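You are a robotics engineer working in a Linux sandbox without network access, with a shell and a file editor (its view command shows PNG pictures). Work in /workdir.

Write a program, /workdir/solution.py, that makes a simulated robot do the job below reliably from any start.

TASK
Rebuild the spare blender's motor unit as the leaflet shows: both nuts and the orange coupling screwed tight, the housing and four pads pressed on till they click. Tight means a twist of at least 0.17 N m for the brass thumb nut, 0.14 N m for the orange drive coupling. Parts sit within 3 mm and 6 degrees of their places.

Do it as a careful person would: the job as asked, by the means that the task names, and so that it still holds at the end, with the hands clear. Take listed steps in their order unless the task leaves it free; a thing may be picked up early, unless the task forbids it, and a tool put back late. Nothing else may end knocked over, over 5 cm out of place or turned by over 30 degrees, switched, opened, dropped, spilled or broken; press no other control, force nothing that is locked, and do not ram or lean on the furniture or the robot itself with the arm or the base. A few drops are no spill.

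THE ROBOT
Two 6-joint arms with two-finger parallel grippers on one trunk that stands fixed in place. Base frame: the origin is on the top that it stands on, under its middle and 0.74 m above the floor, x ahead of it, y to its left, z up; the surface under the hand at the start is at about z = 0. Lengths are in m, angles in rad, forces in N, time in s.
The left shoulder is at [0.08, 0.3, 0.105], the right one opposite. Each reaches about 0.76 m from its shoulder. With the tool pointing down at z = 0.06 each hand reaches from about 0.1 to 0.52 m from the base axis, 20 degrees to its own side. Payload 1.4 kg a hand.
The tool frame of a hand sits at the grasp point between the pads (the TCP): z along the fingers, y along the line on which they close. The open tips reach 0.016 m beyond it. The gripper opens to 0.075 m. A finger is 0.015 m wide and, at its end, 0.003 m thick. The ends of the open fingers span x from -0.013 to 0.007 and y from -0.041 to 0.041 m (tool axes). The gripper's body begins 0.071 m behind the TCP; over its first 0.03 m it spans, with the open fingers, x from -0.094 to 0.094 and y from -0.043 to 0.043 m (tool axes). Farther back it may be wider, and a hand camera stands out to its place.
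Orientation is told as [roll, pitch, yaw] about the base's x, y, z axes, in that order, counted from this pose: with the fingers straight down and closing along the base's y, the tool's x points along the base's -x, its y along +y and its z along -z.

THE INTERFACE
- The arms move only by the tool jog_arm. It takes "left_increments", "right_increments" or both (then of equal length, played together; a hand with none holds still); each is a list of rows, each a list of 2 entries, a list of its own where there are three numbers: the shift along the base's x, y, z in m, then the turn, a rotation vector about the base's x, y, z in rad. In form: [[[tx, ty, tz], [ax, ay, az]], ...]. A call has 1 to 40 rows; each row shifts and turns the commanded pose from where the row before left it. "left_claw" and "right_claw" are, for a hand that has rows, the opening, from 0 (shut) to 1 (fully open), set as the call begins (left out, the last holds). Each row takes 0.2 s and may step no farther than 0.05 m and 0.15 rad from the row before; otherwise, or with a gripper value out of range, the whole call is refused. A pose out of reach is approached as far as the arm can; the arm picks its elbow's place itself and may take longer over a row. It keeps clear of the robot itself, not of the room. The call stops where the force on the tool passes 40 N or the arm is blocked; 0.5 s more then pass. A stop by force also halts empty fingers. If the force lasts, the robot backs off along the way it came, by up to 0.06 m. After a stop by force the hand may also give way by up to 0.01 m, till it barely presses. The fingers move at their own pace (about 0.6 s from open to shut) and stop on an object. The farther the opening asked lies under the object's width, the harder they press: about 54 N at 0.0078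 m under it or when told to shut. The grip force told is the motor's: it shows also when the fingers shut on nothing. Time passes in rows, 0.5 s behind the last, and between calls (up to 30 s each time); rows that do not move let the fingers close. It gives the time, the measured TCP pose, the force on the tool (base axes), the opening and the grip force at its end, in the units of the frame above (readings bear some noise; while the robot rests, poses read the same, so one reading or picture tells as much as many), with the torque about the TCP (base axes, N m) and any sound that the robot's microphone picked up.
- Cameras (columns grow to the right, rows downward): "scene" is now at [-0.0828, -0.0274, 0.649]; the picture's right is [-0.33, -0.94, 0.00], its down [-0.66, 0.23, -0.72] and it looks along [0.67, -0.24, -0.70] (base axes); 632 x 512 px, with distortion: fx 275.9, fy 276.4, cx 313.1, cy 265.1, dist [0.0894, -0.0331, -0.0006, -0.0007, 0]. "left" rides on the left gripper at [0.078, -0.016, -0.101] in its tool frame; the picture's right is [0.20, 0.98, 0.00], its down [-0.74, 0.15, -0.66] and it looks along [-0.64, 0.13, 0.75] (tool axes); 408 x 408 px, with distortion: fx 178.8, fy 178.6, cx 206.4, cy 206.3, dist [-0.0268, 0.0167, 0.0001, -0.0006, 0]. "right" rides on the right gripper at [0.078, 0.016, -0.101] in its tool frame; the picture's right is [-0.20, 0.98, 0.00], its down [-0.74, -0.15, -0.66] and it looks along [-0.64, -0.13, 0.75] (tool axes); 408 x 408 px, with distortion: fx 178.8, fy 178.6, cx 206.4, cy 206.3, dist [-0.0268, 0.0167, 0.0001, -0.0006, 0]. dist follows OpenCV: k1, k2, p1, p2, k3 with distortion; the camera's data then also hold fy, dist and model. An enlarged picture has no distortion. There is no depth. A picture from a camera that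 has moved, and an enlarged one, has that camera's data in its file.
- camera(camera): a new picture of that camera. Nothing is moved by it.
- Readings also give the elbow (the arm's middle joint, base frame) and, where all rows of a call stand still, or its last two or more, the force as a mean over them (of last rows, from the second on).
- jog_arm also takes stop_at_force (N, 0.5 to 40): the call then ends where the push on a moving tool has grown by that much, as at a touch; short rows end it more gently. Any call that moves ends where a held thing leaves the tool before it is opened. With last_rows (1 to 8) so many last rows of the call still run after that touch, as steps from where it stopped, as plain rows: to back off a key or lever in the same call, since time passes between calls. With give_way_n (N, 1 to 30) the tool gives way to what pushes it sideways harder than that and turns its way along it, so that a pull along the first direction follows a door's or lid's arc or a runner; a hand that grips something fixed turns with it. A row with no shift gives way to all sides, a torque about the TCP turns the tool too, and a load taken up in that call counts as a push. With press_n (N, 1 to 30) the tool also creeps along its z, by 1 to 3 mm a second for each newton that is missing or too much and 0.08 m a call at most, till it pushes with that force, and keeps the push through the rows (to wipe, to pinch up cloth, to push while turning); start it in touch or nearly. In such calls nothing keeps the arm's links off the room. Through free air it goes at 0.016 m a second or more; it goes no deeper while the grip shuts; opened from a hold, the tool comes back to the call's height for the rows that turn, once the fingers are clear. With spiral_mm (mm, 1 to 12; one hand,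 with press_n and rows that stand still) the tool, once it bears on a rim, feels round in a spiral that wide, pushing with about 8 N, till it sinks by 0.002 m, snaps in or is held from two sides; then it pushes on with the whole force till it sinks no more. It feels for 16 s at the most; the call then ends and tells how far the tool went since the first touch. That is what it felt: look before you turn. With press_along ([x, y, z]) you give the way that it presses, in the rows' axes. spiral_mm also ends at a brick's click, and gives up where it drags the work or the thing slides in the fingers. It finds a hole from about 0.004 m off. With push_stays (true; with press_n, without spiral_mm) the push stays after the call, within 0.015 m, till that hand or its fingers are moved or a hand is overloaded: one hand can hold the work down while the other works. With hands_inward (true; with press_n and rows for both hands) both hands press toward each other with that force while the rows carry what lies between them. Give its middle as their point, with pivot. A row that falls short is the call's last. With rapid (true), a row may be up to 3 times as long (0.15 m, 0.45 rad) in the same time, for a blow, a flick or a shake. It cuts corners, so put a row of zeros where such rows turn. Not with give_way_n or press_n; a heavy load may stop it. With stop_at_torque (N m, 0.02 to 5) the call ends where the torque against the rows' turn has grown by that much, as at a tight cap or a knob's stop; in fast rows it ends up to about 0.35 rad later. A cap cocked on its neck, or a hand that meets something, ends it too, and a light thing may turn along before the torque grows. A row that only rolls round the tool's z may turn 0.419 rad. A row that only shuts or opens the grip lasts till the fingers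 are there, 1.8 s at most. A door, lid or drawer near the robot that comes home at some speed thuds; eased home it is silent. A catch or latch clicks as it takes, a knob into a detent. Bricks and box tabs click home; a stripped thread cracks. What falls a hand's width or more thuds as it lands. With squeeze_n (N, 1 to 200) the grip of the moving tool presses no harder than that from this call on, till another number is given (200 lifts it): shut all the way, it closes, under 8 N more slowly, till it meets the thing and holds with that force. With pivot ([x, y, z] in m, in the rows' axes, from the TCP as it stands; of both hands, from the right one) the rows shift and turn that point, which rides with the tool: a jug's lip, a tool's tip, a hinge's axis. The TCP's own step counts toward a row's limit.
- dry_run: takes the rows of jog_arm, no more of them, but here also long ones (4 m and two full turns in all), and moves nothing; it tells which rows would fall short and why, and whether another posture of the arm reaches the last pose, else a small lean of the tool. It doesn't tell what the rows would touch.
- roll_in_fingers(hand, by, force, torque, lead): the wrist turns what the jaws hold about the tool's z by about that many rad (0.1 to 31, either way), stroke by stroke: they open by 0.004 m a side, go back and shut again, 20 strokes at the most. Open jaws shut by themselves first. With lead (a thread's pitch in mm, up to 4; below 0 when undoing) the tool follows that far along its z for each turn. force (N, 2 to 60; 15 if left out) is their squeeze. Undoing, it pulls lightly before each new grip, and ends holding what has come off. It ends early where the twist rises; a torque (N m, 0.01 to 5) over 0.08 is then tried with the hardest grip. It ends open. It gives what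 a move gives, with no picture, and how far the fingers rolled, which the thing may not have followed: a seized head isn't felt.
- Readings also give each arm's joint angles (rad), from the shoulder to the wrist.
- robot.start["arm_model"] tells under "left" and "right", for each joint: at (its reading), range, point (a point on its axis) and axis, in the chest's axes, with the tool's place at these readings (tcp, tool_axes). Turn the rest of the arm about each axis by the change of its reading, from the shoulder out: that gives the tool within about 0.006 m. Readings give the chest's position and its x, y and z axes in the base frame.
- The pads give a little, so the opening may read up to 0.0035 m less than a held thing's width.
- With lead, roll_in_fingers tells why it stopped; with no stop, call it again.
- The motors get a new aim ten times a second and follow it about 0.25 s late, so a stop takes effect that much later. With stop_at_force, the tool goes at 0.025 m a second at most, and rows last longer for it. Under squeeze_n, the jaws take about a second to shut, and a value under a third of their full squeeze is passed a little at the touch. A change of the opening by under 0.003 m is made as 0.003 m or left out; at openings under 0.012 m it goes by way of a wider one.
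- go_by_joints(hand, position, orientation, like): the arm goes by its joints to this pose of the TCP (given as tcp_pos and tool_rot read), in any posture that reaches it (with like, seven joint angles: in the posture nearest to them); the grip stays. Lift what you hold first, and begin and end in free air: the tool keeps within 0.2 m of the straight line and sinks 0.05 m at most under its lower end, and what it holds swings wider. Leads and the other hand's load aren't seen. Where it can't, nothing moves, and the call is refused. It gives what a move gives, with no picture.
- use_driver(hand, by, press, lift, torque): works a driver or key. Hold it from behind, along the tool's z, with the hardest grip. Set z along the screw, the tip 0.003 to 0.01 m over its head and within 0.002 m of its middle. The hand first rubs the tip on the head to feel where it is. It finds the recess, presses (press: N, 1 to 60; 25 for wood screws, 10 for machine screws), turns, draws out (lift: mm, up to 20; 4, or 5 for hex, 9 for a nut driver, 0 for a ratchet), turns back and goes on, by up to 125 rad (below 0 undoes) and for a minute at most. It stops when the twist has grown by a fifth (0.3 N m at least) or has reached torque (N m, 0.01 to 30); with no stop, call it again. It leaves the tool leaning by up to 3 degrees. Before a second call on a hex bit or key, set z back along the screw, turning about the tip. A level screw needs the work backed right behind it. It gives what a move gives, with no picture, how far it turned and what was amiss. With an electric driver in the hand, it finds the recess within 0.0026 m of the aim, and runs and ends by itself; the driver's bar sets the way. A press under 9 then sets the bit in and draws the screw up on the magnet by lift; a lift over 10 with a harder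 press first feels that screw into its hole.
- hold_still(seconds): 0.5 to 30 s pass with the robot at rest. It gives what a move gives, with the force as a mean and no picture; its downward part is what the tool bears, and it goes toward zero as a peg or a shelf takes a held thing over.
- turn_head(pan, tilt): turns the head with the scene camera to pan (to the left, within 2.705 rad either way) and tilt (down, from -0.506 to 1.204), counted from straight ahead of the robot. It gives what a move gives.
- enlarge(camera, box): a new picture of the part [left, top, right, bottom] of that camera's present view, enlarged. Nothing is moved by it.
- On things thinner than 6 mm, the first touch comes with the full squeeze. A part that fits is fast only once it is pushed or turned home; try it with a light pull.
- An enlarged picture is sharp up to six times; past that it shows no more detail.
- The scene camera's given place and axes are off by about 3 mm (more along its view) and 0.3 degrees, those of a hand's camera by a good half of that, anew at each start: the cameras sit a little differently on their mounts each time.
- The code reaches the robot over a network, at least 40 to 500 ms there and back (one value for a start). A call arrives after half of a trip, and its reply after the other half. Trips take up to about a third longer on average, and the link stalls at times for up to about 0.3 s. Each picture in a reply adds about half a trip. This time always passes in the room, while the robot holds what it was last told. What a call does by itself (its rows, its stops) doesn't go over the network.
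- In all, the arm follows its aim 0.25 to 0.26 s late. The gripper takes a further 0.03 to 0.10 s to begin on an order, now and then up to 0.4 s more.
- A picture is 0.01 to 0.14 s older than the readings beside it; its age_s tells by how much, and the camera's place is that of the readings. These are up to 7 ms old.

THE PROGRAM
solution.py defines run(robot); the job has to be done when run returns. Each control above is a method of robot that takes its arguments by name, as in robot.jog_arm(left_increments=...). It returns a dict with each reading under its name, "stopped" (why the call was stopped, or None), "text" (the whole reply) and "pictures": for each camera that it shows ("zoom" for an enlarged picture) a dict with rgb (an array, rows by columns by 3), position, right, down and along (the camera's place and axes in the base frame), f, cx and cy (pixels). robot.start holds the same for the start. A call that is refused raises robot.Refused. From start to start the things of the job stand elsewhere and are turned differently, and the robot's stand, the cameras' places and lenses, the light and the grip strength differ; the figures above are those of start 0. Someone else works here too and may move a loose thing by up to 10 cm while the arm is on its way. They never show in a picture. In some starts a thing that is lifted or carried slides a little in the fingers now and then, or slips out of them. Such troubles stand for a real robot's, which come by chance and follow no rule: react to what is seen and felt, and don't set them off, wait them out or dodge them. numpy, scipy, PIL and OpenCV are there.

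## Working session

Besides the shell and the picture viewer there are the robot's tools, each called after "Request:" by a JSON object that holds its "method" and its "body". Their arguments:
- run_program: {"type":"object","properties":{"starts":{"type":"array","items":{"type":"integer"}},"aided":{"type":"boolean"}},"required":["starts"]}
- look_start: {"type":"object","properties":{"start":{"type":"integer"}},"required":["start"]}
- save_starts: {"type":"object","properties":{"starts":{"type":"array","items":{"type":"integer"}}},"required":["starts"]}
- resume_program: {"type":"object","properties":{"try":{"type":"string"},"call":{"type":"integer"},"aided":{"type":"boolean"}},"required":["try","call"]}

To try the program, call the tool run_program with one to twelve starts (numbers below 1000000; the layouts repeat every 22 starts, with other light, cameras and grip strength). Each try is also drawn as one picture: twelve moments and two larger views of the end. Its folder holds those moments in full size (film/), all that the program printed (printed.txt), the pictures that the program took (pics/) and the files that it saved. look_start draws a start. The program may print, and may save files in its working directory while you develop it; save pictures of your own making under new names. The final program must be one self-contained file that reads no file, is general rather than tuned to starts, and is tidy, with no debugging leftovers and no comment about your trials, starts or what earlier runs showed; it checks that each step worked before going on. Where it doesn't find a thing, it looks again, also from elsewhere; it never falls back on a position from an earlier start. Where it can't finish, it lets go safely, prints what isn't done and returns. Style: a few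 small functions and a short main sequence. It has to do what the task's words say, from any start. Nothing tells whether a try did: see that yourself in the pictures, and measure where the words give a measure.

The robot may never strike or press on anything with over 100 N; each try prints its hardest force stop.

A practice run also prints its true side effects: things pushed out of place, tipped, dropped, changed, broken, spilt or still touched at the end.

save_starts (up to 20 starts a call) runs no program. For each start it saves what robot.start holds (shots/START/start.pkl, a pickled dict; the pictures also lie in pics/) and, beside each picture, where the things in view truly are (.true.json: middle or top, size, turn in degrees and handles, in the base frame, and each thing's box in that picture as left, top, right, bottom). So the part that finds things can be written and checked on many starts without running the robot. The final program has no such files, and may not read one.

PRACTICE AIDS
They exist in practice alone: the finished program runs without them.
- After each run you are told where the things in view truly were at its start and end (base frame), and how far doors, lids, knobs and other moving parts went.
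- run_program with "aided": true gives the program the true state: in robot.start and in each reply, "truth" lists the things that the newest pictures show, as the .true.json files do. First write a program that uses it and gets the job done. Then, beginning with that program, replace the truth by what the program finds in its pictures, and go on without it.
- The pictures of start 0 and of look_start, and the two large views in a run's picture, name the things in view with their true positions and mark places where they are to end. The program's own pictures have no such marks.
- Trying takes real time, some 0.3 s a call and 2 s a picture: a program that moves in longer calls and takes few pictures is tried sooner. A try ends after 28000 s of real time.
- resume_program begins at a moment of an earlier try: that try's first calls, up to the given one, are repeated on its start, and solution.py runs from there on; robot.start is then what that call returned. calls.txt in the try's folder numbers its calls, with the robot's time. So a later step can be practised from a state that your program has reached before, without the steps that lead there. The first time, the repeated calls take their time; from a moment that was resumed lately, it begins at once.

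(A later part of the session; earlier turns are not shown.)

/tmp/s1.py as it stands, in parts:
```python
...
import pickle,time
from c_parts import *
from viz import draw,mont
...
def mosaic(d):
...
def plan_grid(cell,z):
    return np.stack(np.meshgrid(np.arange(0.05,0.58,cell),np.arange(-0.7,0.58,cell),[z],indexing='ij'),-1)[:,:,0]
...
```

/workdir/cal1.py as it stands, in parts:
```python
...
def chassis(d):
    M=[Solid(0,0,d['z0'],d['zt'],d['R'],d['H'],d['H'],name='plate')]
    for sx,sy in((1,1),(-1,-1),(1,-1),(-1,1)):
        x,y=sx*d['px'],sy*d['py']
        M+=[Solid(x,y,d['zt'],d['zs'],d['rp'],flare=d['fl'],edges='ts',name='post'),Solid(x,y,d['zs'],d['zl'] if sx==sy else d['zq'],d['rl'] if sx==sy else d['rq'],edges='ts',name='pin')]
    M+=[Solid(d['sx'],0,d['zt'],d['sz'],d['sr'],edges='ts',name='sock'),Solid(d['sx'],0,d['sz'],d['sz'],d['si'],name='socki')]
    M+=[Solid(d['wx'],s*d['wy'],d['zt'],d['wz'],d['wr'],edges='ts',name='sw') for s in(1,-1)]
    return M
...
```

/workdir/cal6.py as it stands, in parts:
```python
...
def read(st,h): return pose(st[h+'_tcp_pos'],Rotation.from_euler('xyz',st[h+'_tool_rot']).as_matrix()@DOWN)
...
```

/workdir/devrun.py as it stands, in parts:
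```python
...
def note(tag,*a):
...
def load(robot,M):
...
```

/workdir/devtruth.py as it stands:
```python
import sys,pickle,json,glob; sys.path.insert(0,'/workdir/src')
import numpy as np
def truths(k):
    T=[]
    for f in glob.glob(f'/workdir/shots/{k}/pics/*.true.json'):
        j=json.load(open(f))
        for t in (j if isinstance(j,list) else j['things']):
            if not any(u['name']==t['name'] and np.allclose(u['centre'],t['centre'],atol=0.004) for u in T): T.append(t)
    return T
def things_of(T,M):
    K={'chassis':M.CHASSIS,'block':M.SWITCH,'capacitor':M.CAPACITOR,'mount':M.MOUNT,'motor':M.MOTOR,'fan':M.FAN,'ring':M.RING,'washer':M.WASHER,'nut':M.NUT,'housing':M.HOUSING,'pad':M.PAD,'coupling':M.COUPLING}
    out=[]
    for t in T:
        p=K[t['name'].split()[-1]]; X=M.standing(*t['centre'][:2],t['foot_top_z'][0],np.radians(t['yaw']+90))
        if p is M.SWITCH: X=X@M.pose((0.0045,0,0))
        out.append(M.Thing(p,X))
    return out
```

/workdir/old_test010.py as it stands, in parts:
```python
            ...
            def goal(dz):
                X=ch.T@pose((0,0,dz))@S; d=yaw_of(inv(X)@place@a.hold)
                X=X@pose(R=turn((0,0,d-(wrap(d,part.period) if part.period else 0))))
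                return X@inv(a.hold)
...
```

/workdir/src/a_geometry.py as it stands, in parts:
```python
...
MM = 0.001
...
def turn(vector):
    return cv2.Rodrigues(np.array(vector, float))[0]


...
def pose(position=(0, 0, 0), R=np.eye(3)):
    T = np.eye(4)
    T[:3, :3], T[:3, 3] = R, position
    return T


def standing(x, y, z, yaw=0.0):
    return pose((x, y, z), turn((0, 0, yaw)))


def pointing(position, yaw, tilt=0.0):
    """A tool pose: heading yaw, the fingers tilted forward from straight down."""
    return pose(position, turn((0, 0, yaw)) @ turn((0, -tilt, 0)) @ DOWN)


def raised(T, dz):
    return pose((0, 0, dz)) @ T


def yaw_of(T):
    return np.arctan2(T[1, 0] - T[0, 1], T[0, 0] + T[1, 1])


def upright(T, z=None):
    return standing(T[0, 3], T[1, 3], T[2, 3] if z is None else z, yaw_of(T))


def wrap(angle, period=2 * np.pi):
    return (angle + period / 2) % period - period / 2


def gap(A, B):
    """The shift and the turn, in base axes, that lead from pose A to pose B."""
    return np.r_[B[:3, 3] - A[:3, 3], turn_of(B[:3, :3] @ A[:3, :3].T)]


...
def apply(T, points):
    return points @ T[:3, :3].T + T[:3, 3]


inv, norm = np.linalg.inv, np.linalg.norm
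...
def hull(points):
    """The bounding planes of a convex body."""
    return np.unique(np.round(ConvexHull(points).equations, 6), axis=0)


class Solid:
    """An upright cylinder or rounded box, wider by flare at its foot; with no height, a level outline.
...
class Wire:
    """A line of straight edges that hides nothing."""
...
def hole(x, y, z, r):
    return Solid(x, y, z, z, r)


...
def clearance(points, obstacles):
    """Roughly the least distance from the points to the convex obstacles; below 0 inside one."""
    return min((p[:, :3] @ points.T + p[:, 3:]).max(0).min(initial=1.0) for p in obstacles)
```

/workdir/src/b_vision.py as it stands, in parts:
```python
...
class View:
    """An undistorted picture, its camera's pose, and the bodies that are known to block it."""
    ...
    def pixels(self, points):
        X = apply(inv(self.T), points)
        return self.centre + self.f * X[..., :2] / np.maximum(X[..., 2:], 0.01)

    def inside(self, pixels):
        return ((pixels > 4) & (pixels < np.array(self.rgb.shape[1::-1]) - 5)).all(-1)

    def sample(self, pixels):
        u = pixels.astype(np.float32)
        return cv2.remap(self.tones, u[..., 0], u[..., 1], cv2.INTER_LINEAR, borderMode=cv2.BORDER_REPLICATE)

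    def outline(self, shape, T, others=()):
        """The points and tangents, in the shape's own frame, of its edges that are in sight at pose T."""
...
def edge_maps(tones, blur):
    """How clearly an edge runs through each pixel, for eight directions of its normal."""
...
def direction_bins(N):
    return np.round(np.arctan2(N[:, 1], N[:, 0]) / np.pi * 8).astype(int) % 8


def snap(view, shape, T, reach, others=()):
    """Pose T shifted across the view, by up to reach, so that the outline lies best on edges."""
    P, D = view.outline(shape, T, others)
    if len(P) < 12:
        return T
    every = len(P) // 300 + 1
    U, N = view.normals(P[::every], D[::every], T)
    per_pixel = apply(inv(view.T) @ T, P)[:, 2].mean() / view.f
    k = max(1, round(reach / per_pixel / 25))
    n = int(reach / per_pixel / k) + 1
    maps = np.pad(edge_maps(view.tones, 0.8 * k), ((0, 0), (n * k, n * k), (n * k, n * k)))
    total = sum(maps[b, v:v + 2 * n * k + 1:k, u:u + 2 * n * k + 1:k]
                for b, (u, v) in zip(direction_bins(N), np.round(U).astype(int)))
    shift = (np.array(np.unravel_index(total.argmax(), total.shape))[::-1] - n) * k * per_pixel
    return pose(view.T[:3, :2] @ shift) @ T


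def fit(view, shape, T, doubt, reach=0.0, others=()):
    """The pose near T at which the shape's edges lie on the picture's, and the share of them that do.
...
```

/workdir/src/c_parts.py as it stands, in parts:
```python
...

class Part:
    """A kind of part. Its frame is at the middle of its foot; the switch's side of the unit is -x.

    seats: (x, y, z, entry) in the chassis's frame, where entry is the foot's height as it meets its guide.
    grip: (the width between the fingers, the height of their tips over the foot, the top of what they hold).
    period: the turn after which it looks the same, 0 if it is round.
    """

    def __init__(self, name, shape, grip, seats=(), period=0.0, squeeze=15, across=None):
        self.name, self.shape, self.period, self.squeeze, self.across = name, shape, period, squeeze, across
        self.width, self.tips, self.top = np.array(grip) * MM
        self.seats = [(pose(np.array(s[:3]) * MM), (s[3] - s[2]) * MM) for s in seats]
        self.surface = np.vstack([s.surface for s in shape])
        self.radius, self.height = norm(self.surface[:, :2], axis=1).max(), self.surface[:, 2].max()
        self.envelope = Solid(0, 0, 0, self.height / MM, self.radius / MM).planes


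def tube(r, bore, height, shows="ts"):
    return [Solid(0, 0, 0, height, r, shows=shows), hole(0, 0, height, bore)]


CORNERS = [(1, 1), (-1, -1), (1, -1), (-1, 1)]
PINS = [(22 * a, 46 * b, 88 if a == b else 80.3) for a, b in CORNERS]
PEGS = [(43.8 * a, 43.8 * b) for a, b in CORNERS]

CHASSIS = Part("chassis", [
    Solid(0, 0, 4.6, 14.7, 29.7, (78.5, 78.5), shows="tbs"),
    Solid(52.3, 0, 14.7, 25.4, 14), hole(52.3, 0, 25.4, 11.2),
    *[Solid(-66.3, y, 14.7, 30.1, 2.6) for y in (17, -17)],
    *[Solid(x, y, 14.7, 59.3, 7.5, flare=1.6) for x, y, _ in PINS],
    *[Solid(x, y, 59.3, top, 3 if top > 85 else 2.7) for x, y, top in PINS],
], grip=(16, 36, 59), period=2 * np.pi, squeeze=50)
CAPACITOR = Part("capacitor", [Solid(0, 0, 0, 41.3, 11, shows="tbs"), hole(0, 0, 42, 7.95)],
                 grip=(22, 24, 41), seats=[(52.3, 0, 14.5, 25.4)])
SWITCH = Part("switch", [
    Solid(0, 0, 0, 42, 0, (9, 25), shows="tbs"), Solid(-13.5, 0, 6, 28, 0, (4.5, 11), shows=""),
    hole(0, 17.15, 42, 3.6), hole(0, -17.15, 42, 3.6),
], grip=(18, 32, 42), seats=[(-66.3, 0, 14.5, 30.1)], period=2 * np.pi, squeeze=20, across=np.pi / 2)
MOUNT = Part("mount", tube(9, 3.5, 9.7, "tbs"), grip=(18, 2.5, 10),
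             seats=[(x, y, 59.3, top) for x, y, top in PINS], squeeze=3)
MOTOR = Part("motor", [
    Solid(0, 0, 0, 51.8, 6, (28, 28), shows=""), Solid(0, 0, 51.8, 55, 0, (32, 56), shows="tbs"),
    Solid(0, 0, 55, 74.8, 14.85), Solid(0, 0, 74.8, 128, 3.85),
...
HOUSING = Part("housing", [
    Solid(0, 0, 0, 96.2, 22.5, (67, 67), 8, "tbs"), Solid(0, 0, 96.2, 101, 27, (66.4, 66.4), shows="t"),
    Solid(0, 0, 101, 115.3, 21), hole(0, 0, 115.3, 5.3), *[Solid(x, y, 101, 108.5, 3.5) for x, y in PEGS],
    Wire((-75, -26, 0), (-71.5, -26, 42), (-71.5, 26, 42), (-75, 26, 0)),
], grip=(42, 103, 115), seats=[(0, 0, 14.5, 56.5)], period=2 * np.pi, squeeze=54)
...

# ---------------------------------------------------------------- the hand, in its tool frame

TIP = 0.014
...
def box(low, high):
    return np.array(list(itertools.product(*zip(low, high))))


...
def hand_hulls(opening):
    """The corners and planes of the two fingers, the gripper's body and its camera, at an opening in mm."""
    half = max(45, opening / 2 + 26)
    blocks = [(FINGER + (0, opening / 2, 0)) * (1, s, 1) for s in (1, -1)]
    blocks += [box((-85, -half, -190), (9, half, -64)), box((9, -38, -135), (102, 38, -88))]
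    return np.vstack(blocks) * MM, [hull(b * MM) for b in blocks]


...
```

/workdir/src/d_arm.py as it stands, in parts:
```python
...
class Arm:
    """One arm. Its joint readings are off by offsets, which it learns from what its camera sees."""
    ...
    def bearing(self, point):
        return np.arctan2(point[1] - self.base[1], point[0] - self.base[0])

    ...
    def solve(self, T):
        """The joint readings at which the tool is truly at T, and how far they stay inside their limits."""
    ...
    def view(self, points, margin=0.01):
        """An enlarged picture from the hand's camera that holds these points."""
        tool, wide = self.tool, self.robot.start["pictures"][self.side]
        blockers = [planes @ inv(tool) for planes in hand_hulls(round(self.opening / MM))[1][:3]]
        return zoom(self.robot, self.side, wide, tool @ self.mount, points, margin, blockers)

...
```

View /tmp/a.png

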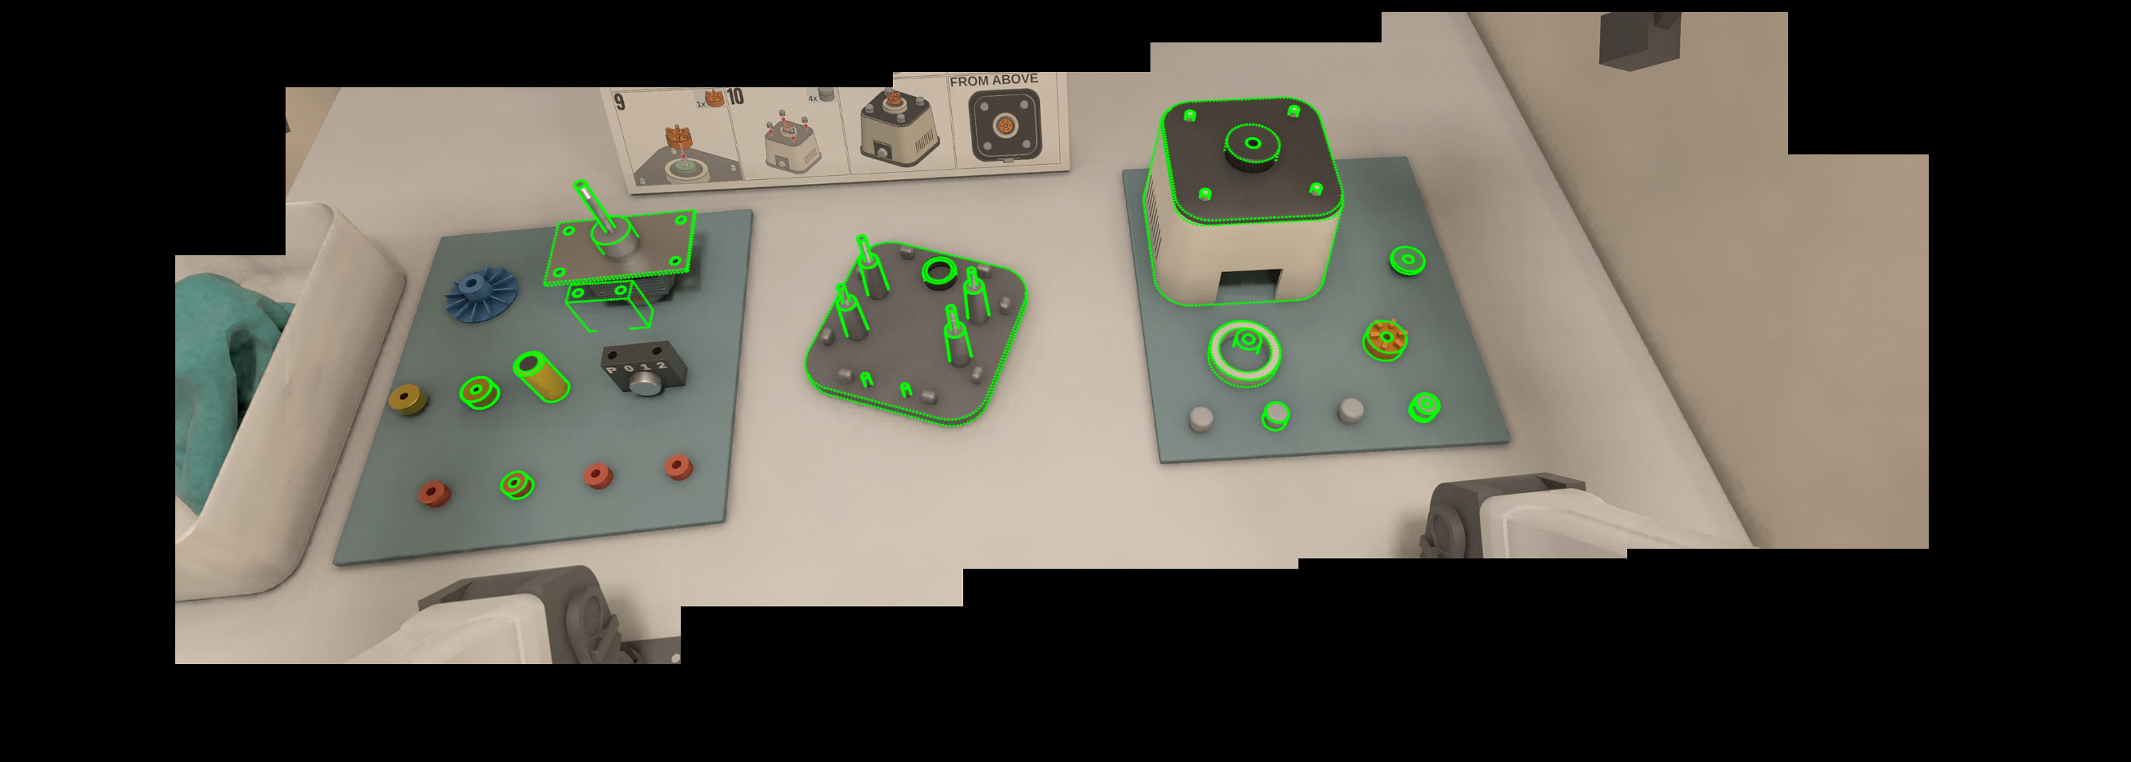

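```bash
cd /workdir && python3 - <<'EOF'
s=open('src/c_parts.py').read()
s=s.replace('''    Solid(0, 0, 0, 51.8, 6, (28, 28), shows=""), Solid(0, 0, 51.8, 55, 0, (32, 56), shows="tbs"),''','''    Solid(0, 0, 51.8, 55, 0, (32, 56), shows="tbs"), Solid(0, 0, 0, 51.8, 6, (28, 28), shows=""),''')
s=s.replace('''    Solid(0, 0, 0, 96.2, 22.5, (67, 67), 8, "tbs"), Solid(0, 0, 96.2, 101, 27, (66.4, 66.4), shows="t"),''','''    Solid(0, 0, 96.2, 101, 27, (66.4, 66.4), shows="t"), Solid(0, 0, 0, 96.2, 22.5, (67, 67), 8, "tbs"),''')
open('src/c_parts.py','w').write(s)
EOF
cat > /tmp/s2.py <<'EOF'
import sys; sys.path.insert(0,'/tmp')
from s1 import *
import c_parts as M
from devtruth import *
C={}
for k in (0,1,2,6,11,15,21):
    d=pickle.load(open(f'/workdir/runs/011_start{k}/survey.pkl','rb')); v=mosaic(d)
    g=v.sample(v.pixels(plan_grid(0.01,0))).reshape(-1,3)**2; l=g.sum(1); white=g[(l>np.percentile(l,75))&(l<np.percentile(l,95))].mean(0)
    th=things_of(d['truth'],M)
    for t in th:
        T,s=fit(v,t.part.shape,t.T,(0.01,0.002,0.003,0.05),0.008)
        c=np.log(np.median(v.sample(v.pixels(apply(T,t.part.shape[0].rims[0][0]*(0.85,0.85,1)))[None])[0]**2,axis=0)/white)
        C.setdefault(t.part.name,[]).append([c[0]-c[1],c[2]-c[1],c[1],s])
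        if t.part is HOUSING:
            c=np.log(v.sample(v.pixels(apply(T,np.array([[-0.1,-0.06,0]])))[None])[0,0]**2/white);C.setdefault('mat',[]).append([c[0]-c[1],c[2]-c[1],c[1],s])
for n,c in C.items(): print(n,len(c),np.mean(c,0),np.min(c,0),np.max(c,0))
EOF
export OMP_NUM_THREADS=1 OPENBLAS_NUM_THREADS=1; python3 /tmp/s2.py
```

```text
chassis 7 [ 0.    0.04 -1.03  0.79] [-0.    0.01 -1.19  0.75] [ 0.01  0.05 -0.95  0.83]
switch 7 [ 0.    0.   -1.44  0.95] [-0.01 -0.01 -1.48  0.91] [ 0.01  0.02 -1.4   0.98]
capacitor 7 [ 0.2  -1.3  -0.17  0.98] [ 0.18 -1.36 -0.24  0.91] [ 0.21 -1.25 -0.13  1.  ]
mount 28 [ 0.95 -0.26 -1.13  0.99] [ 0.92 -0.35 -1.41  0.94] [ 0.99 -0.22 -1.02  1.  ]
motor 7 [ 0.06 -0.09 -0.82  0.83] [ 0.05 -0.11 -0.85  0.8 ] [ 0.06 -0.07 -0.77  0.88]
fan 7 [-0.64  0.46 -1.18  0.91] [-0.68  0.45 -1.36  0.9 ] [-0.62  0.48 -0.94  0.93]
ring 7 [ 0.04 -0.08  0.09  0.92] [ 0.03 -0.09  0.07  0.88] [ 0.04 -0.07  0.11  0.95]
washer 7 [-0.76 -0.56 -0.48  0.9 ] [-0.78 -0.58 -0.65  0.87] [-0.74 -0.53 -0.38  0.97]
nut 14 [ 0.3  -1.36 -0.88  0.76] [ 0.28 -1.44 -1.03  0.64] [ 0.33 -1.25 -0.69  0.87]
housing 7 [ 0.04 -0.02 -1.46  0.85] [ 0.02 -0.04 -1.52  0.83] [ 0.05 -0.   -1.38  0.87]
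mat 7 [-0.25  0.06 -0.52  0.85] [-0.26  0.04 -0.59  0.83] [-0.24  0.07 -0.47  0.87]
pad 14 [-0.02  0.04 -0.26  0.83] [-0.03  0.02 -0.31  0.77] [-0.01  0.05 -0.23  0.89]
```

```bash
cd /workdir
python3 - <<'EOF'
s=open('src/c_parts.py').read()
a=s.index('class Part:'); b=s.index('# ---------------------------------------------------------------- the hand')
new='''class Part:
    """A kind of part. Its frame is at the middle of its foot; the switch's side of the unit is -x.

    colour: that of the first solid's top, as in tint().
    grip: the width between the fingers, the height of their tips over the foot, the top of what they hold.
    seats: (x, y, z, entry) in the chassis's frame, where entry is the foot's height as it meets its guide.
    period: the turn after which it looks the same, 0 if it is round.
    across: the heading of the hand that it has to be gripped with, if any.
    """

    def __init__(self, name, shape, colour, grip, seats, period=0.0, squeeze=25, across=None):
        self.name, self.shape, self.colour = name, shape, np.array(colour, np.float32)
        self.period, self.squeeze, self.across = period, squeeze, across
        self.width, self.tips, self.top = np.array(grip) * MM
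        self.seats = [(pose(np.array(s[:3]) * MM), (s[3] - s[2]) * MM) for s in seats]
        self.surface = np.vstack([s.surface for s in shape])
        self.radius, self.height = norm(self.surface[:, :2], axis=1).max(), self.surface[:, 2].max()
        self.envelope = hull(self.surface)


def tube(r, bore, height):
    return [Solid(0, 0, 0, height, r, shows="tbs"), hole(0, 0, height, bore)]


CORNERS = [(1, 1), (-1, -1), (1, -1), (-1, 1)]
PINS = [(22 * a, 46 * b, 88 if a == b else 80.3) for a, b in CORNERS]
PEGS = [(43.8 * a, 43.8 * b) for a, b in CORNERS]

CHASSIS = Part("chassis", [
    Solid(0, 0, 4.6, 14.7, 29.7, (78.5, 78.5), shows="tbs"),
    Solid(52.3, 0, 14.7, 25.4, 14), hole(52.3, 0, 25.4, 11.2),
    *[Solid(-66.3, y, 14.7, 30.1, 2.6) for y in (17, -17)],
    *[Solid(x, y, 14.7, 59.3, 7.5, flare=1.6) for x, y, _ in PINS],
    *[Solid(x, y, 59.3, top, 3 if top > 85 else 2.7) for x, y, top in PINS],
], (0, 0.04, -1.05), grip=(0, 0, 0), seats=[(0, 0, 0, 0)], period=2 * np.pi)
CAPACITOR = Part("capacitor", [Solid(0, 0, 0, 41.3, 11, shows="tbs"), hole(0, 0, 42, 7.95)],
                 (0.2, -1.3, -0.2), grip=(22, 26, 41), seats=[(52.3, 0, 14.5, 25.4)])
SWITCH = Part("switch", [
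    Solid(0, 0, 0, 42, 0, (9, 25), shows="tbs"), Solid(-13.5, 0, 6, 28, 0, (4.5, 11), shows=""),
    hole(0, 17.15, 42, 3.6), hole(0, -17.15, 42, 3.6),
], (0, 0, -1.45), grip=(18, 32, 42), seats=[(-66.3, 0, 14.5, 30.1)], period=2 * np.pi, across=np.pi / 2)
MOUNT = Part("mount", tube(9, 3.5, 9.7), (0.95, -0.27, -1.15), grip=(18, 2.5, 10),
             seats=[(x, y, 59.3, top) for x, y, top in PINS], squeeze=12)
MOTOR = Part("motor", [
    Solid(0, 0, 51.8, 55, 0, (32, 56), shows="tbs"), Solid(0, 0, 0, 51.8, 6, (28, 28), shows=""),
    Solid(0, 0, 55, 74.8, 14.85), Solid(0, 0, 74.8, 128, 3.85), *[hole(x, y, 55, 3.65) for x, y, _ in PINS],
], (0.06, -0.09, -0.8), grip=(29.7, 58, 75), seats=[(0, 0, 17.2, 36.2)], period=np.pi, squeeze=54)
NUT = Part("nut", [Solid(0, 0, 2.8, 14, 11.3, shows="tbs"), hole(0, 0, 14, 3.4)], (0.3, -1.35, -0.9),
           grip=(22.4, 4, 14), seats=[(x, y, 72.2, top) for x, y, top in PINS[:2]])
FAN = Part("fan", [Solid(0, 0, 0, 2, 29, shows="t"), Solid(0, 0, 2, 18.5, 10), hole(0, 0, 18.5, 4.4)],
           (-0.65, 0.46, -1.15), grip=(20, 10, 18.5), seats=[(0, 0, 92, 145.2)])
HOUSING = Part("housing", [
    Solid(0, 0, 96.2, 101, 27, (66.4, 66.4), shows="t"), Solid(0, 0, 0, 96.2, 22.5, (67, 67), 8, "tbs"),
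    Solid(0, 0, 101, 115.3, 21), hole(0, 0, 115.3, 5.3), *[Solid(x, y, 101, 108.5, 3.5) for x, y in PEGS],
    Wire((-75, -26, 0), (-71.5, -26, 42), (-71.5, 26, 42), (-75, 26, 0)),
], (0.04, -0.02, -1.45), grip=(42, 103, 115), seats=[(0, 0, 14.5, 56.5)], period=2 * np.pi, squeeze=54)
RING = Part("ring", tube(29, 21.6, 11.5), (0.04, -0.08, 0.1), grip=(58, 2.5, 11.5), seats=[(0, 0, 115.5, 130)])
WASHER = Part("washer", tube(14, 4.3, 3.8), (-0.76, -0.56, -0.5), grip=(28, 0, 4), seats=[(0, 0, 130, 145.2)])
COUPLING = Part("coupling", [*tube(16, 4.3, 12), Solid(0, 0, 12, 18, 0.5, shows="")], (0.7, -1.2, -0.8),
                grip=(32, 3, 12), seats=[(0, 0, 134, 145.2)])
PAD = Part("pad", [Solid(0, 0, 0, 13, 9, shows="tbs")], (-0.02, 0.04, -0.26), grip=(18, 4, 14),
           seats=[(x, y, 115.5, 123) for x, y in PEGS])
PARTS = [CHASSIS, CAPACITOR, SWITCH, MOUNT, MOTOR, NUT, FAN, HOUSING, RING, WASHER, COUPLING, PAD]


class Thing:
    """One part and where it is."""

    def __init__(self, part, T):
        self.part, self.T, self.seated = part, T, part is CHASSIS

    def __str__(self):
        return self.part.name

    def surface(self):
        return apply(self.T, self.part.surface)

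    def bodies(self):
        return bodies(self.part.shape, self.T)


'''
open('src/c_parts.py','w').write(s[:a]+new+s[b:])
EOF
cat > src/c_search.py <<'EOF'
from c_parts import *  # dev


# ---------------------------------------------------------------- finding things

BENCH = (0.04, -0.72), (0.6, 0.6)  # what the arms can reach
MAT = 0.008
MAT_COLOUR = np.array((-0.25, 0.06, -0.52), np.float32)
STAND = 0.008  # the washer waits on a stand


def bench_grid(cell, z):
    (x0, y0), (x1, y1) = BENCH
    return np.stack(np.meshgrid(np.arange(x0, x1, cell), np.arange(y0, y1, cell), [z], indexing="ij"), -1)[:, :, 0]


def panorama(enlarge, rows=2, columns=5, f=1100):
    """One sharp view of the bench, pieced together from enlarged ones."""
    xs, ys = (np.linspace(a, b, n + 1) for a, b, n in zip(*BENCH, (rows, columns)))
    views = [enlarge(box((x0, y0, 0), (x1, y1, 0.02)), 0.01)
             for x0, x1 in zip(xs, xs[1:]) for y0, y1 in zip(ys, ys[1:])]
    corners = np.vstack([(np.array([(0, 0), v.rgb.shape[1::-1]]) - v.centre) * f / v.f for v in views])
    low, size = corners.min(0), np.ptp(corners, axis=0).astype(int)
    rgb = np.zeros((*size[::-1], 3), np.uint8)
    for v in sorted(views, key=lambda v: v.f):
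        cv2.warpAffine(v.rgb, np.c_[np.eye(2) * f / v.f, -v.centre * f / v.f - low], tuple(size), rgb,
                       borderMode=cv2.BORDER_TRANSPARENT)
    return View({"rgb": rgb, "f": f, "cx": -low[0], "cy": -low[1]}, views[0].T, views[0].blockers)


def table_tone(view):
    tones = view.sample(view.pixels(bench_grid(0.01, 0))).reshape(-1, 3)
    ranked = tones[np.argsort(tones.sum(1))]
    return ranked[int(0.75 * len(ranked)):int(0.95 * len(ranked))].mean(0)


def tint(tones, white):
    """A colour against the table's: the logarithms of red / green, blue / green and green."""
    r, g, b = np.moveaxis(2 * np.log(tones / white), -1, 0)
    return np.stack([r - g, b - g, g], -1)


def likeness(tints, colour):
    spread = np.array([1, 1, 0], np.float32) * (0.1 + 0.2 * norm(colour[:2])) + np.float32((0, 0, 0.45))
    return np.exp(-0.5 * (((tints - colour) / spread) ** 2).sum(-1))


def find_mats(view):
    """The mats that the parts lie on, each as the corners of a rectangle."""
    grid = bench_grid(0.004, MAT)
    tints = tint(view.sample(view.pixels(grid)), table_tone(view))
    mask = (norm(tints[..., :2] - MAT_COLOUR[:2], axis=-1) < 0.12).astype(np.uint8)
    mask = cv2.morphologyEx(mask, cv2.MORPH_OPEN, np.ones((3, 3)))
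    outlines = cv2.findContours(mask, cv2.RETR_EXTERNAL, cv2.CHAIN_APPROX_SIMPLE)[0]
    return [np.float32(cv2.boxPoints(cv2.minAreaRect(c))[:, ::-1] * 0.004 + BENCH[0])
            for c in outlines if cv2.contourArea(c) * 0.004 ** 2 > 0.025]


def spots(view, part, z, count):
    """The poses at height z where the outline and the colour of the part's top suit the view best."""
    face, cell = part.shape[0], 0.002 if part.radius > 0.05 else 0.001
    grid = bench_grid(cell, z + face.size[3] * MM)
    (h, w), m = grid.shape[:2], int(part.radius / cell) + 2
    tones = view.sample(view.pixels(grid))
    edges = np.pad(edge_maps(tones, 1), ((0, 0), (m, m), (m, m)))
    colour = np.pad(likeness(tint(tones, table_tone(view)), part.colour), m)
    P, D = (c[::len(c) // 40 + 1] for c in face.rims[0])
    best, yaws = np.zeros((2, h, w), np.float32)
    for yaw in np.arange(0, np.pi, 3 * cell / part.radius) if part.period else [0]:
        R = turn((0, 0, yaw))[:2].T
        outer, inner = (np.round(k * P @ R / cell).astype(int) + m for k in (1, 0.85))
        score = sum(edges[b, i:i + h, j:j + w] for b, (i, j) in zip(direction_bins(D @ R * (1, -1)), outer))
        score *= sum(colour[i:i + h, j:j + w] for i, j in inner) / len(P) ** 2
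        yaws[score > best], best = yaw, np.maximum(best, score)
    for _ in range(count):
        i, j = np.unravel_index(best.argmax(), best.shape)
        if best[i, j] > 0.15:
            yield standing(*grid[i, j, :2], z, yaws[i, j])
        cv2.circle(best, (int(j), int(i)), min(m, 15), 0, -1)


def sightings(view, part, ground, count):
    """Up to count places where the part stands; ground tells the height of the bench at a pose."""
    found = []
    for T in spots(view, part, MAT, count + 3):
        T = view.slid(T, ground(T) + STAND * (part is WASHER))
        fits = [fit(view, part.shape, T @ standing(0, 0, 0, yaw), (0.01, 0.001, 0.002, 0.05), 0.004)
                for yaw in np.arange(0, max(part.period, 0.1), np.pi / 2)]
        seen, score = max(fits, key=lambda f: f[1])
        note("spot", part.name, score, seen[:3, 3])
        if score > 0.55 and all(norm(gap(seen, other)[:2]) > part.radius for _, other in found):
            found.append((score, view.slid(upright(seen), T[2, 3])))
    return [T for _, T in sorted(found, key=lambda f: -f[0])[:count]]
EOF
python3 - <<'EOF'
s=open('/workdir/src/b_vision.py').read()
s=s.replace('''    def inside(self, pixels):''','''    def slid(self, T, z):
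        """Pose T slid along the line of sight to height z."""
        ray = T[:3, 3] - self.T[:3, 3]
        return pose(ray * (z - T[2, 3]) / ray[2]) @ T

    def inside(self, pixels):''')
s=s.replace('''    maps = np.pad(edge_maps(view.tones, 0.8 * k), ((0, 0), (n * k, n * k), (n * k, n * k)))
    total = sum(maps[b, v:v + 2 * n * k + 1:k, u:u + 2 * n * k + 1:k]
                for b, (u, v) in zip(direction_bins(N), np.round(U).astype(int)))
''','''    low, high = np.round(U).min(0) - n * k, np.round(U).max(0) + n * k + 1
    pixels = np.stack(np.meshgrid(*map(np.arange, low, high)), -1)
    maps = edge_maps(view.sample(pixels), 0.8 * k)
    total = sum(maps[b, v:v + 2 * n * k + 1:k, u:u + 2 * n * k + 1:k]
                for b, (u, v) in zip(direction_bins(N), (np.round(U) - low - n * k).astype(int)))
''')
open('/workdir/src/b_vision.py','w').write(s)
s=open('/workdir/src/d_arm.py').read()
open('/workdir/src/d_arm.py','w').write(s.replace('from c_parts import','from c_search import'))
EOF
cat > /tmp/s3.py <<'EOF'
import sys; sys.path.insert(0,'/tmp')
from s1 import mosaic,pickle,time
from c_search import *
import c_search as M, builtins
from devtruth import *
L=[]; builtins.note=lambda *a:L.append(a)
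for k in (0,1,2,6,11,15,21):
    d=pickle.load(open(f'/workdir/runs/011_start{k}/survey.pkl','rb')); v=mosaic(d); t0=time.time()
    mats=find_mats(v); ground=lambda T:MAT*any(cv2.pointPolygonTest(m,tuple(T[:2,3]),False)>0 for m in mats)
    th=things_of(d['truth'],M); out=[]; found=[]
    for p in PARTS:
        L.clear(); f=sightings(v,p,ground,len(p.seats)); found+=[(p.name,T) for T in f]
        e=[min((gap(t.T,T) for t in th if t.part is p),key=lambda g:norm(g[:2]),default=np.zeros(6)) for T in f]
        sc=sorted([l[2] for l in L],reverse=True)+[0]
        out.append('%s %d/%d %.2f/%.2f %.0f,%.0f'%(p.name[:4],len(f),len(p.seats),sc[len(p.seats)-1],sc[len(p.seats)],1000*min(norm(g[:3]) for g in e),1000*wrap(e[0][5],p.period) if p.period else 0))
    print(k,'%.0fs'%(time.time()-t0),' | '.join(out)); print('   ',[np.round(m*1000).astype(int).tolist() for m in mats])
    pickle.dump((found,mats),open(f'/workdir/runs/011_start{k}/found.pkl','wb'))
EOF
export OMP_NUM_THREADS=1 OPENBLAS_NUM_THREADS=1; python3 /tmp/s3.py
```

```text
0 16s chas 1/1 0.77/0.22 3,4 | capa 1/1 0.99/0.32 3,0 | swit 1/1 0.97/0.40 3,-7 | moun 4/4 0.97/0.56 3,0 | moto 1/1 0.80/0.34 3,-4 | nut 2/2 0.83/0.56 3,0 | fan 1/1 0.92/0.00 3,0 | hous 1/1 0.85/0.27 6,9 | ring 1/1 0.93/0.20 4,0 | wash 1/1 0.93/0.46 5,0 | coup 1/1 0.79/0.44 0,0 | pad 4/4 0.82/0.46 4,0
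    [[[241, -39], [232, 240], [544, 250], [552, -29]], [[525, -650], [215, -642], [223, -360], [533, -368]]]
1 14s chas 1/1 0.75/0.19 3,2 | capa 1/1 0.98/0.34 2,0 | swit 1/1 0.92/0.30 2,-1 | moun 4/4 0.94/0.00 1,0 | moto 1/1 0.83/0.32 3,-3 | nut 2/2 0.79/0.54 3,0 | fan 1/1 0.92/0.00 2,0 | hous 1/1 0.87/0.26 3,-2 | ring 1/1 0.95/0.17 4,0 | wash 1/1 0.97/0.45 6,0 | coup 1/1 0.82/0.45 0,0 | pad 4/4 0.77/0.60 3,0
    [[[236, -24], [236, 248], [540, 248], [540, -24]], [[224, -632], [224, -356], [532, -356], [532, -632]]]
2 15s chas 1/1 0.80/0.28 11,6 | capa 1/1 0.89/0.35 9,0 | swit 1/1 0.88/0.43 9,-10 | moun 4/4 1.00/0.54 8,0 | moto 1/1 0.76/0.23 12,1 | nut 2/2 0.74/0.50 10,0 | fan 1/1 0.90/0.00 11,0 | hous 1/1 0.87/0.41 12,-3 | ring 1/1 0.88/0.27 10,0 | wash 1/1 0.91/0.00 12,0 | coup 1/1 0.88/0.00 0,0 | pad 4/4 0.81/0.44 10,0
    [[[212, 188], [212, 460], [516, 460], [516, 188]], [[219, -445], [202, -168], [508, -150], [524, -427]]]
6 15s chas 1/1 0.78/0.17 8,-1 | capa 1/1 0.99/0.35 7,0 | swit 1/1 0.96/0.47 8,-1 | moun 4/4 0.99/0.44 7,0 | moto 1/1 0.84/0.28 8,-1 | nut 2/2 0.63/0.44 8,0 | fan 1/1 0.91/0.00 8,0 | hous 1/1 0.78/0.23 10,1 | ring 1/1 0.91/0.24 9,0 | wash 1/1 0.86/0.00 9,0 | coup 1/1 0.91/0.00 0,0 | pad 4/4 0.81/0.43 7,0
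    [[[492, -392], [180, -382], [190, -101], [501, -111]], [[472, 202], [162, 224], [182, 504], [492, 481]]]
11 13s chas 1/1 0.81/0.31 8,-1 | capa 1/1 0.95/0.38 7,0 | swit 1/1 0.98/0.35 7,-2 | moun 4/4 1.00/0.55 7,0 | moto 1/1 0.83/0.24 10,-2 | nut 2/2 0.71/0.47 9,0 | fan 1/1 0.92/0.00 9,0 | hous 1/1 0.84/0.35 6,5 | ring 1/1 0.90/0.31 6,0 | wash 1/1 0.87/0.38 6,0 | coup 1/1 0.88/0.00 0,0 | pad 4/4 0.82/0.21 6,0
    [[[216, 180], [216, 456], [520, 456], [520, 180]], [[229, -421], [208, -142], [516, -120], [537, -398]]]
15 15s chas 1/1 0.83/0.27 3,-0 | capa 1/1 0.92/0.33 3,0 | swit 1/1 0.91/0.52 3,-7 | moun 4/4 0.98/0.46 3,0 | moto 1/1 0.81/0.37 3,-6 | nut 2/2 0.67/0.43 2,0 | fan 1/1 0.93/0.00 3,0 | hous 1/1 0.84/0.28 3,1565 | ring 1/1 0.92/0.24 4,0 | wash 1/1 0.85/0.00 5,0 | coup 1/1 0.89/0.00 0,0 | pad 4/4 0.72/0.42 3,0
    [[[180, 228], [180, 508], [488, 508], [488, 228]], [[182, -383], [174, -106], [484, -97], [492, -374]]]
21 14s chas 1/1 0.79/0.17 4,0 | capa 1/1 0.93/0.35 4,0 | swit 1/1 0.92/0.37 3,2 | moun 4/4 1.00/0.45 4,0 | moto 1/1 0.82/0.36 3,-5 | nut 2/2 0.65/0.64 3,0 | fan 1/1 0.92/0.00 5,0 | hous 1/1 0.83/0.20 6,-3 | ring 1/1 0.92/0.24 5,0 | wash 1/1 0.88/0.00 5,0 | coup 1/1 0.92/0.00 0,0 | pad 4/4 0.80/0.23 5,0
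    [[[494, -395], [183, -384], [193, -105], [504, -116]], [[178, 226], [171, 506], [483, 513], [489, 233]]]
```

```bash
cd /workdir && python3 - <<'EOF'
s=open('src/c_search.py').read()
a=s.index('def sightings(')
s=s[:a]+'''def sightings(view, part, ground, count):
    """Up to count places where the part stands, the likeliest first; ground gives the bench's height at a pose."""
    found = []
    for T, promise in spots(view, part, MAT, count + 2):
        T = view.slid(T, ground(T) + STAND * (part is WASHER))
        fits = [fit(view, part.shape, T @ standing(0, 0, 0, yaw), (0.01, 0.001, 0.002, 0.05), 0.004)
                for yaw in np.arange(0, max(part.period, 0.1), np.pi / 2)]
        seen, score = max(fits, key=lambda f: f[1] * len(view.outline(part.shape, f[0])[0]))
        note("spot", part.name, score, promise, seen[:3, 3])
        if score > 0.5 and all(norm(gap(seen, other)[:2]) > part.radius for _, other in found):
            found.append((score * promise, view.slid(upright(seen), T[2, 3])))
    return [T for _, T in sorted(found, key=lambda f: -f[0])[:count]]
'''
s=s.replace('yield standing(*grid[i, j, :2], z, yaws[i, j])','yield standing(*grid[i, j, :2], z, yaws[i, j]), best[i, j]')
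open('src/c_search.py','w').write(s)
EOF
cat > src/e_plan.py <<'EOF'
from d_arm import *  # dev


# ---------------------------------------------------------------- planning

SPARE = 0.016  # how much wider than a part the fingers open for it
HOVER = 0.014  # how far over its guide a part arrives
AROUND = np.arange(-9, 10) * 0.2


def room(tool, opening, points, load=None):
    """The clearance between these points and the hand, with the planes of what it carries."""
    corners, planes = hand_hulls(round(opening / MM))
    local = apply(inv(tool), points)
    near = local[np.einsum("ij,ij->i", local, local) < 0.2 ** 2]
    high = apply(tool, corners[corners[:, 2] < 0])[:, 2].min() - MAT
    return min(high, clearance(near, planes + ([] if load is None else [load])))


def grasp(part, T, yaw, tilt):
    """The tool pose that holds a part which stands at T."""
    tips = part.tips + 0.006 * abs(np.sin(tilt))
    overlap = min((part.top - tips) / 2, 0.007)
    middle = pointing(T[:3, 3] + (0, 0, tips + overlap), yaw, tilt)
    return middle @ pose((0.001, 0, overlap / np.cos(tilt) - TIP))


def awkwardness(arm, tool, lift, opening, points):
    """What it costs to work at this tool pose, coming from lift higher up; infinite where the arm cannot."""
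    q, slack = arm.solve(tool)
    if slack < 0.06 or (slack := min(slack, arm.solve(raised(tool, lift))[1])) < 0.04:
        return np.inf
    free = min(room(raised(tool, dz), opening, points) for dz in (0, lift / 2))
    return (0.15 * abs(q[5]) + 2 * max(0, 0.15 - slack)
            + 40 * max(0, 0.012 - free) + 1000 * max(0, 0.001 - free))


def plan_grip(arm, part, start, goal, lift, points):
    """The cost and the tool poses (at start, at goal) of the best way to move a part; it ends coming down by lift."""
    best = (np.inf, None, None)
    nearby = [points[norm(points[:, :2] - T[:2, 3], axis=1) < 0.16] for T in (start, goal)]
    picks = yaw_of(start) + part.across + np.array([0, np.pi]) if part.across else arm.bearing(start[:3, 3]) + AROUND
    for tilt in np.arange(0, 1.05, 0.1):
        @functools.cache
        def option(at_goal, yaw):
            tool = grasp(part, goal if at_goal else start, yaw, tilt)
            return awkwardness(arm, tool, lift if at_goal else 0.04, part.width + SPARE, nearby[at_goal]), tool

        for yaw in picks if tilt < best[0] else ():
            cost, pick = option(False, yaw)
            if cost + tilt < best[0]:
                yaws = (yaw + yaw_of(goal) - yaw_of(start) + np.arange(0, 6, part.period) if part.period
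                        else arm.bearing(goal[:3, 3]) + AROUND)
                more, place = min((option(True, y) for y in yaws), key=lambda o: o[0])
                best = min(best, (cost + more + tilt, pick, place), key=lambda o: o[0])
    return best
EOF
cat > /tmp/p1.py <<'EOF'
import sys; sys.path.insert(0,'/workdir/src'); sys.path.insert(0,'/workdir')
import pickle,time,types
import e_plan as M
from e_plan import *
MAST = Solid(-5, 0, 0, 400, 30, flare=20).surface
SHOULDER = Solid(0, 0, 0, 200, 75).surface
for k in map(int,sys.argv[1:]):
    d=pickle.load(open(f'/workdir/runs/011_start{k}/survey.pkl','rb')); found,mats=pickle.load(open(f'/workdir/runs/011_start{k}/found.pkl','rb'))
    r=types.SimpleNamespace(start=d['start']); arms=[Arm(r,s,dict(d['start'])) for s in('left','right')]
    th=[Thing(getattr(M,n.upper()),T) for n,T in found]; ch=th[0]; print('start',k,'chassis',ch.T[:2,3].round(3),round(yaw_of(ch.T),2))
    ym=max(t.T[1,3] for t in th)+0.045
    fixed=np.vstack([MAST]+[SHOULDER+(*a.base[:2],0) for a in arms]+[Solid(350,ym*1000+30,0,95,1,(200,30)).surface])
    for p in PARTS[1:]:
        o=[]
        for S,entry in p.seats:
            t=min((t for t in th if t.part is p and not t.seated),key=lambda t:norm(gap(t.T,ch.T)[:2]))
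            if p is HOUSING and abs(wrap(yaw_of(t.T)))>1: t.T=standing(*t.T[:3,3])
            pts=np.vstack([fixed]+[u.surface() for u in th if u is not t]); lift={MOTOR:0.082,HOUSING:0.14}.get(p,entry+HOVER)
            for a in arms:
                c,pk,pl=plan_grip(a,p,t.T,ch.T@S,lift,pts)
                o.append(a.side[0]+(' %.2f t%.1f r%.1f,%.1f'%(c,np.arccos(-pk[2,2]),a.solve(pk)[0][5],a.solve(pl)[0][5]) if pk is not None else ' -'))
            o.append('|'); t.T=ch.T@S; t.seated=True
        print('  ',p.name,*o)
EOF
export OMP_NUM_THREADS=1 OPENBLAS_NUM_THREADS=1; time python3 /tmp/p1.py 0 2 21
```

```text
start 0 chassis [ 0.353 -0.219] 0.21
   capacitor l 1.16 t0.8 r0.0,0.0 r 0.56 t0.4 r-0.0,-0.2 |
   switch l 1.04 t0.7 r-0.9,-0.2 r 0.61 t0.2 r-0.8,-1.5 |
   mount l 0.81 t0.7 r-0.0,-0.0 r 0.10 t0.0 r0.0,-0.0 | l 13.00 t0.9 r0.0,0.0 r 0.19 t0.0 r-0.0,-0.0 | l 13.15 t0.9 r0.0,-0.0 r 0.40 t0.3 r0.0,-0.0 | l 0.77 t0.6 r0.5,0.0 r 0.60 t0.5 r-0.0,-0.0 |
   motor l 1.03 t0.9 r-0.8,-0.1 r 0.70 t0.6 r0.2,-0.4 |
   nut l 1.06 t0.7 r0.2,-0.0 r 1.00 t0.6 r-0.0,0.4 | l 18.28 t0.9 r0.2,0.2 r 1.08 t0.7 r0.0,0.2 |
   fan l 5.31 t0.9 r0.2,-0.0 r 5.29 t0.9 r-0.0,-0.0 |
   housing l - r 0.59 t0.5 r-0.4,0.0 |
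   ring l - r 0.50 t0.1 r-0.0,-0.0 |
   washer l - r 0.64 t0.2 r-0.0,-0.0 |
   coupling l - r 0.43 t0.2 r0.0,-0.0 |
   pad l - r 0.53 t0.1 r0.0,0.0 | l - r 0.43 t0.1 r0.0,0.0 | l - r 0.51 t0.1 r-0.0,-0.0 | l - r 0.43 t0.1 r-0.0,-0.0 |
start 2 chassis [0.338 0.069] 0.27
   capacitor l 0.00 t0.0 r0.0,0.0 r - |
   switch l 0.25 t0.0 r-1.3,-0.4 r 27.30 t0.9 r-0.4,-0.8 |
   mount l 0.11 t0.0 r0.0,-0.0 r 0.70 t0.6 r-0.0,-0.0 | l 0.31 t0.1 r0.7,0.0 r 0.99 t0.7 r0.0,-0.0 | l 0.29 t0.1 r-0.5,-0.0 r 27.64 t1.0 r0.0,0.5 | l 0.16 t0.0 r-0.2,-0.2 r - |
   motor l 0.33 t0.2 r-0.8,0.1 r - |
   nut l 0.39 t0.0 r0.0,0.2 r - | l 0.82 t0.1 r-1.5,-0.0 r - |
   fan l 0.42 t0.2 r0.0,0.0 r - |
   housing l - r 0.88 t0.8 r-0.2,0.3 |
   ring l 1.16 t0.7 r-0.2,-0.0 r 0.81 t0.4 r0.0,-0.0 |
   washer l - r 0.93 t0.5 r-0.0,0.2 |
   coupling l - r 0.73 t0.5 r-0.0,0.0 |
   pad l 0.85 t0.5 r-0.0,0.0 r 1.12 t0.6 r1.0,0.2 | l 1.07 t0.7 r-0.0,-0.2 r 0.66 t0.2 r0.8,0.0 | l 11.82 t0.9 r-0.0,0.6 r 1.01 t0.4 r0.9,-0.0 | l - r 0.86 t0.4 r0.9,-0.0 |
start 21 chassis [0.337 0.079] -0.38
   capacitor l 0.03 t0.0 r-0.0,0.0 r - |
   switch l 0.37 t0.0 r-1.4,-1.1 r 16.84 t1.0 r-0.3,-0.1 |
   mount l 0.33 t0.1 r-0.9,0.0 r 0.81 t0.7 r-0.0,-0.0 | l 0.27 t0.0 r-0.8,0.0 r 12.97 t0.9 r-0.0,-0.0 | l 0.30 t0.1 r-0.7,-0.0 r - | l 0.16 t0.0 r-0.3,0.0 r - |
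   motor l 0.24 t0.2 r-0.2,0.1 r - |
   nut l 0.46 t0.1 r-0.0,0.2 r - | l 0.67 t0.0 r-1.7,0.0 r - |
   fan l 0.40 t0.2 r0.0,-0.0 r - |
   housing l 1.07 t1.0 r0.3,-0.2 r 0.96 t0.8 r-0.9,0.2 |
   ring l 0.97 t0.5 r0.4,-0.0 r 0.92 t0.5 r0.0,-0.0 |
   washer l - r 0.93 t0.5 r-0.0,-0.0 |
   coupling l 12.63 t0.9 r-0.0,0.0 r 0.86 t0.5 r-0.7,-0.0 |
   pad l 0.63 t0.2 r-0.0,0.0 r 1.08 t0.6 r0.7,-0.0 | l 0.87 t0.5 r-0.0,0.2 r 0.75 t0.3 r0.8,-0.0 | l 1.07 t0.7 r-0.0,-0.0 r 0.85 t0.3 r-1.0,0.0 | l 1.63 t0.8 r-0.0,0.2 r 1.16 t0.6 r1.4,-0.0 |
real	0m24.655s
user	0m23.060s
sys	0m1.500s
```

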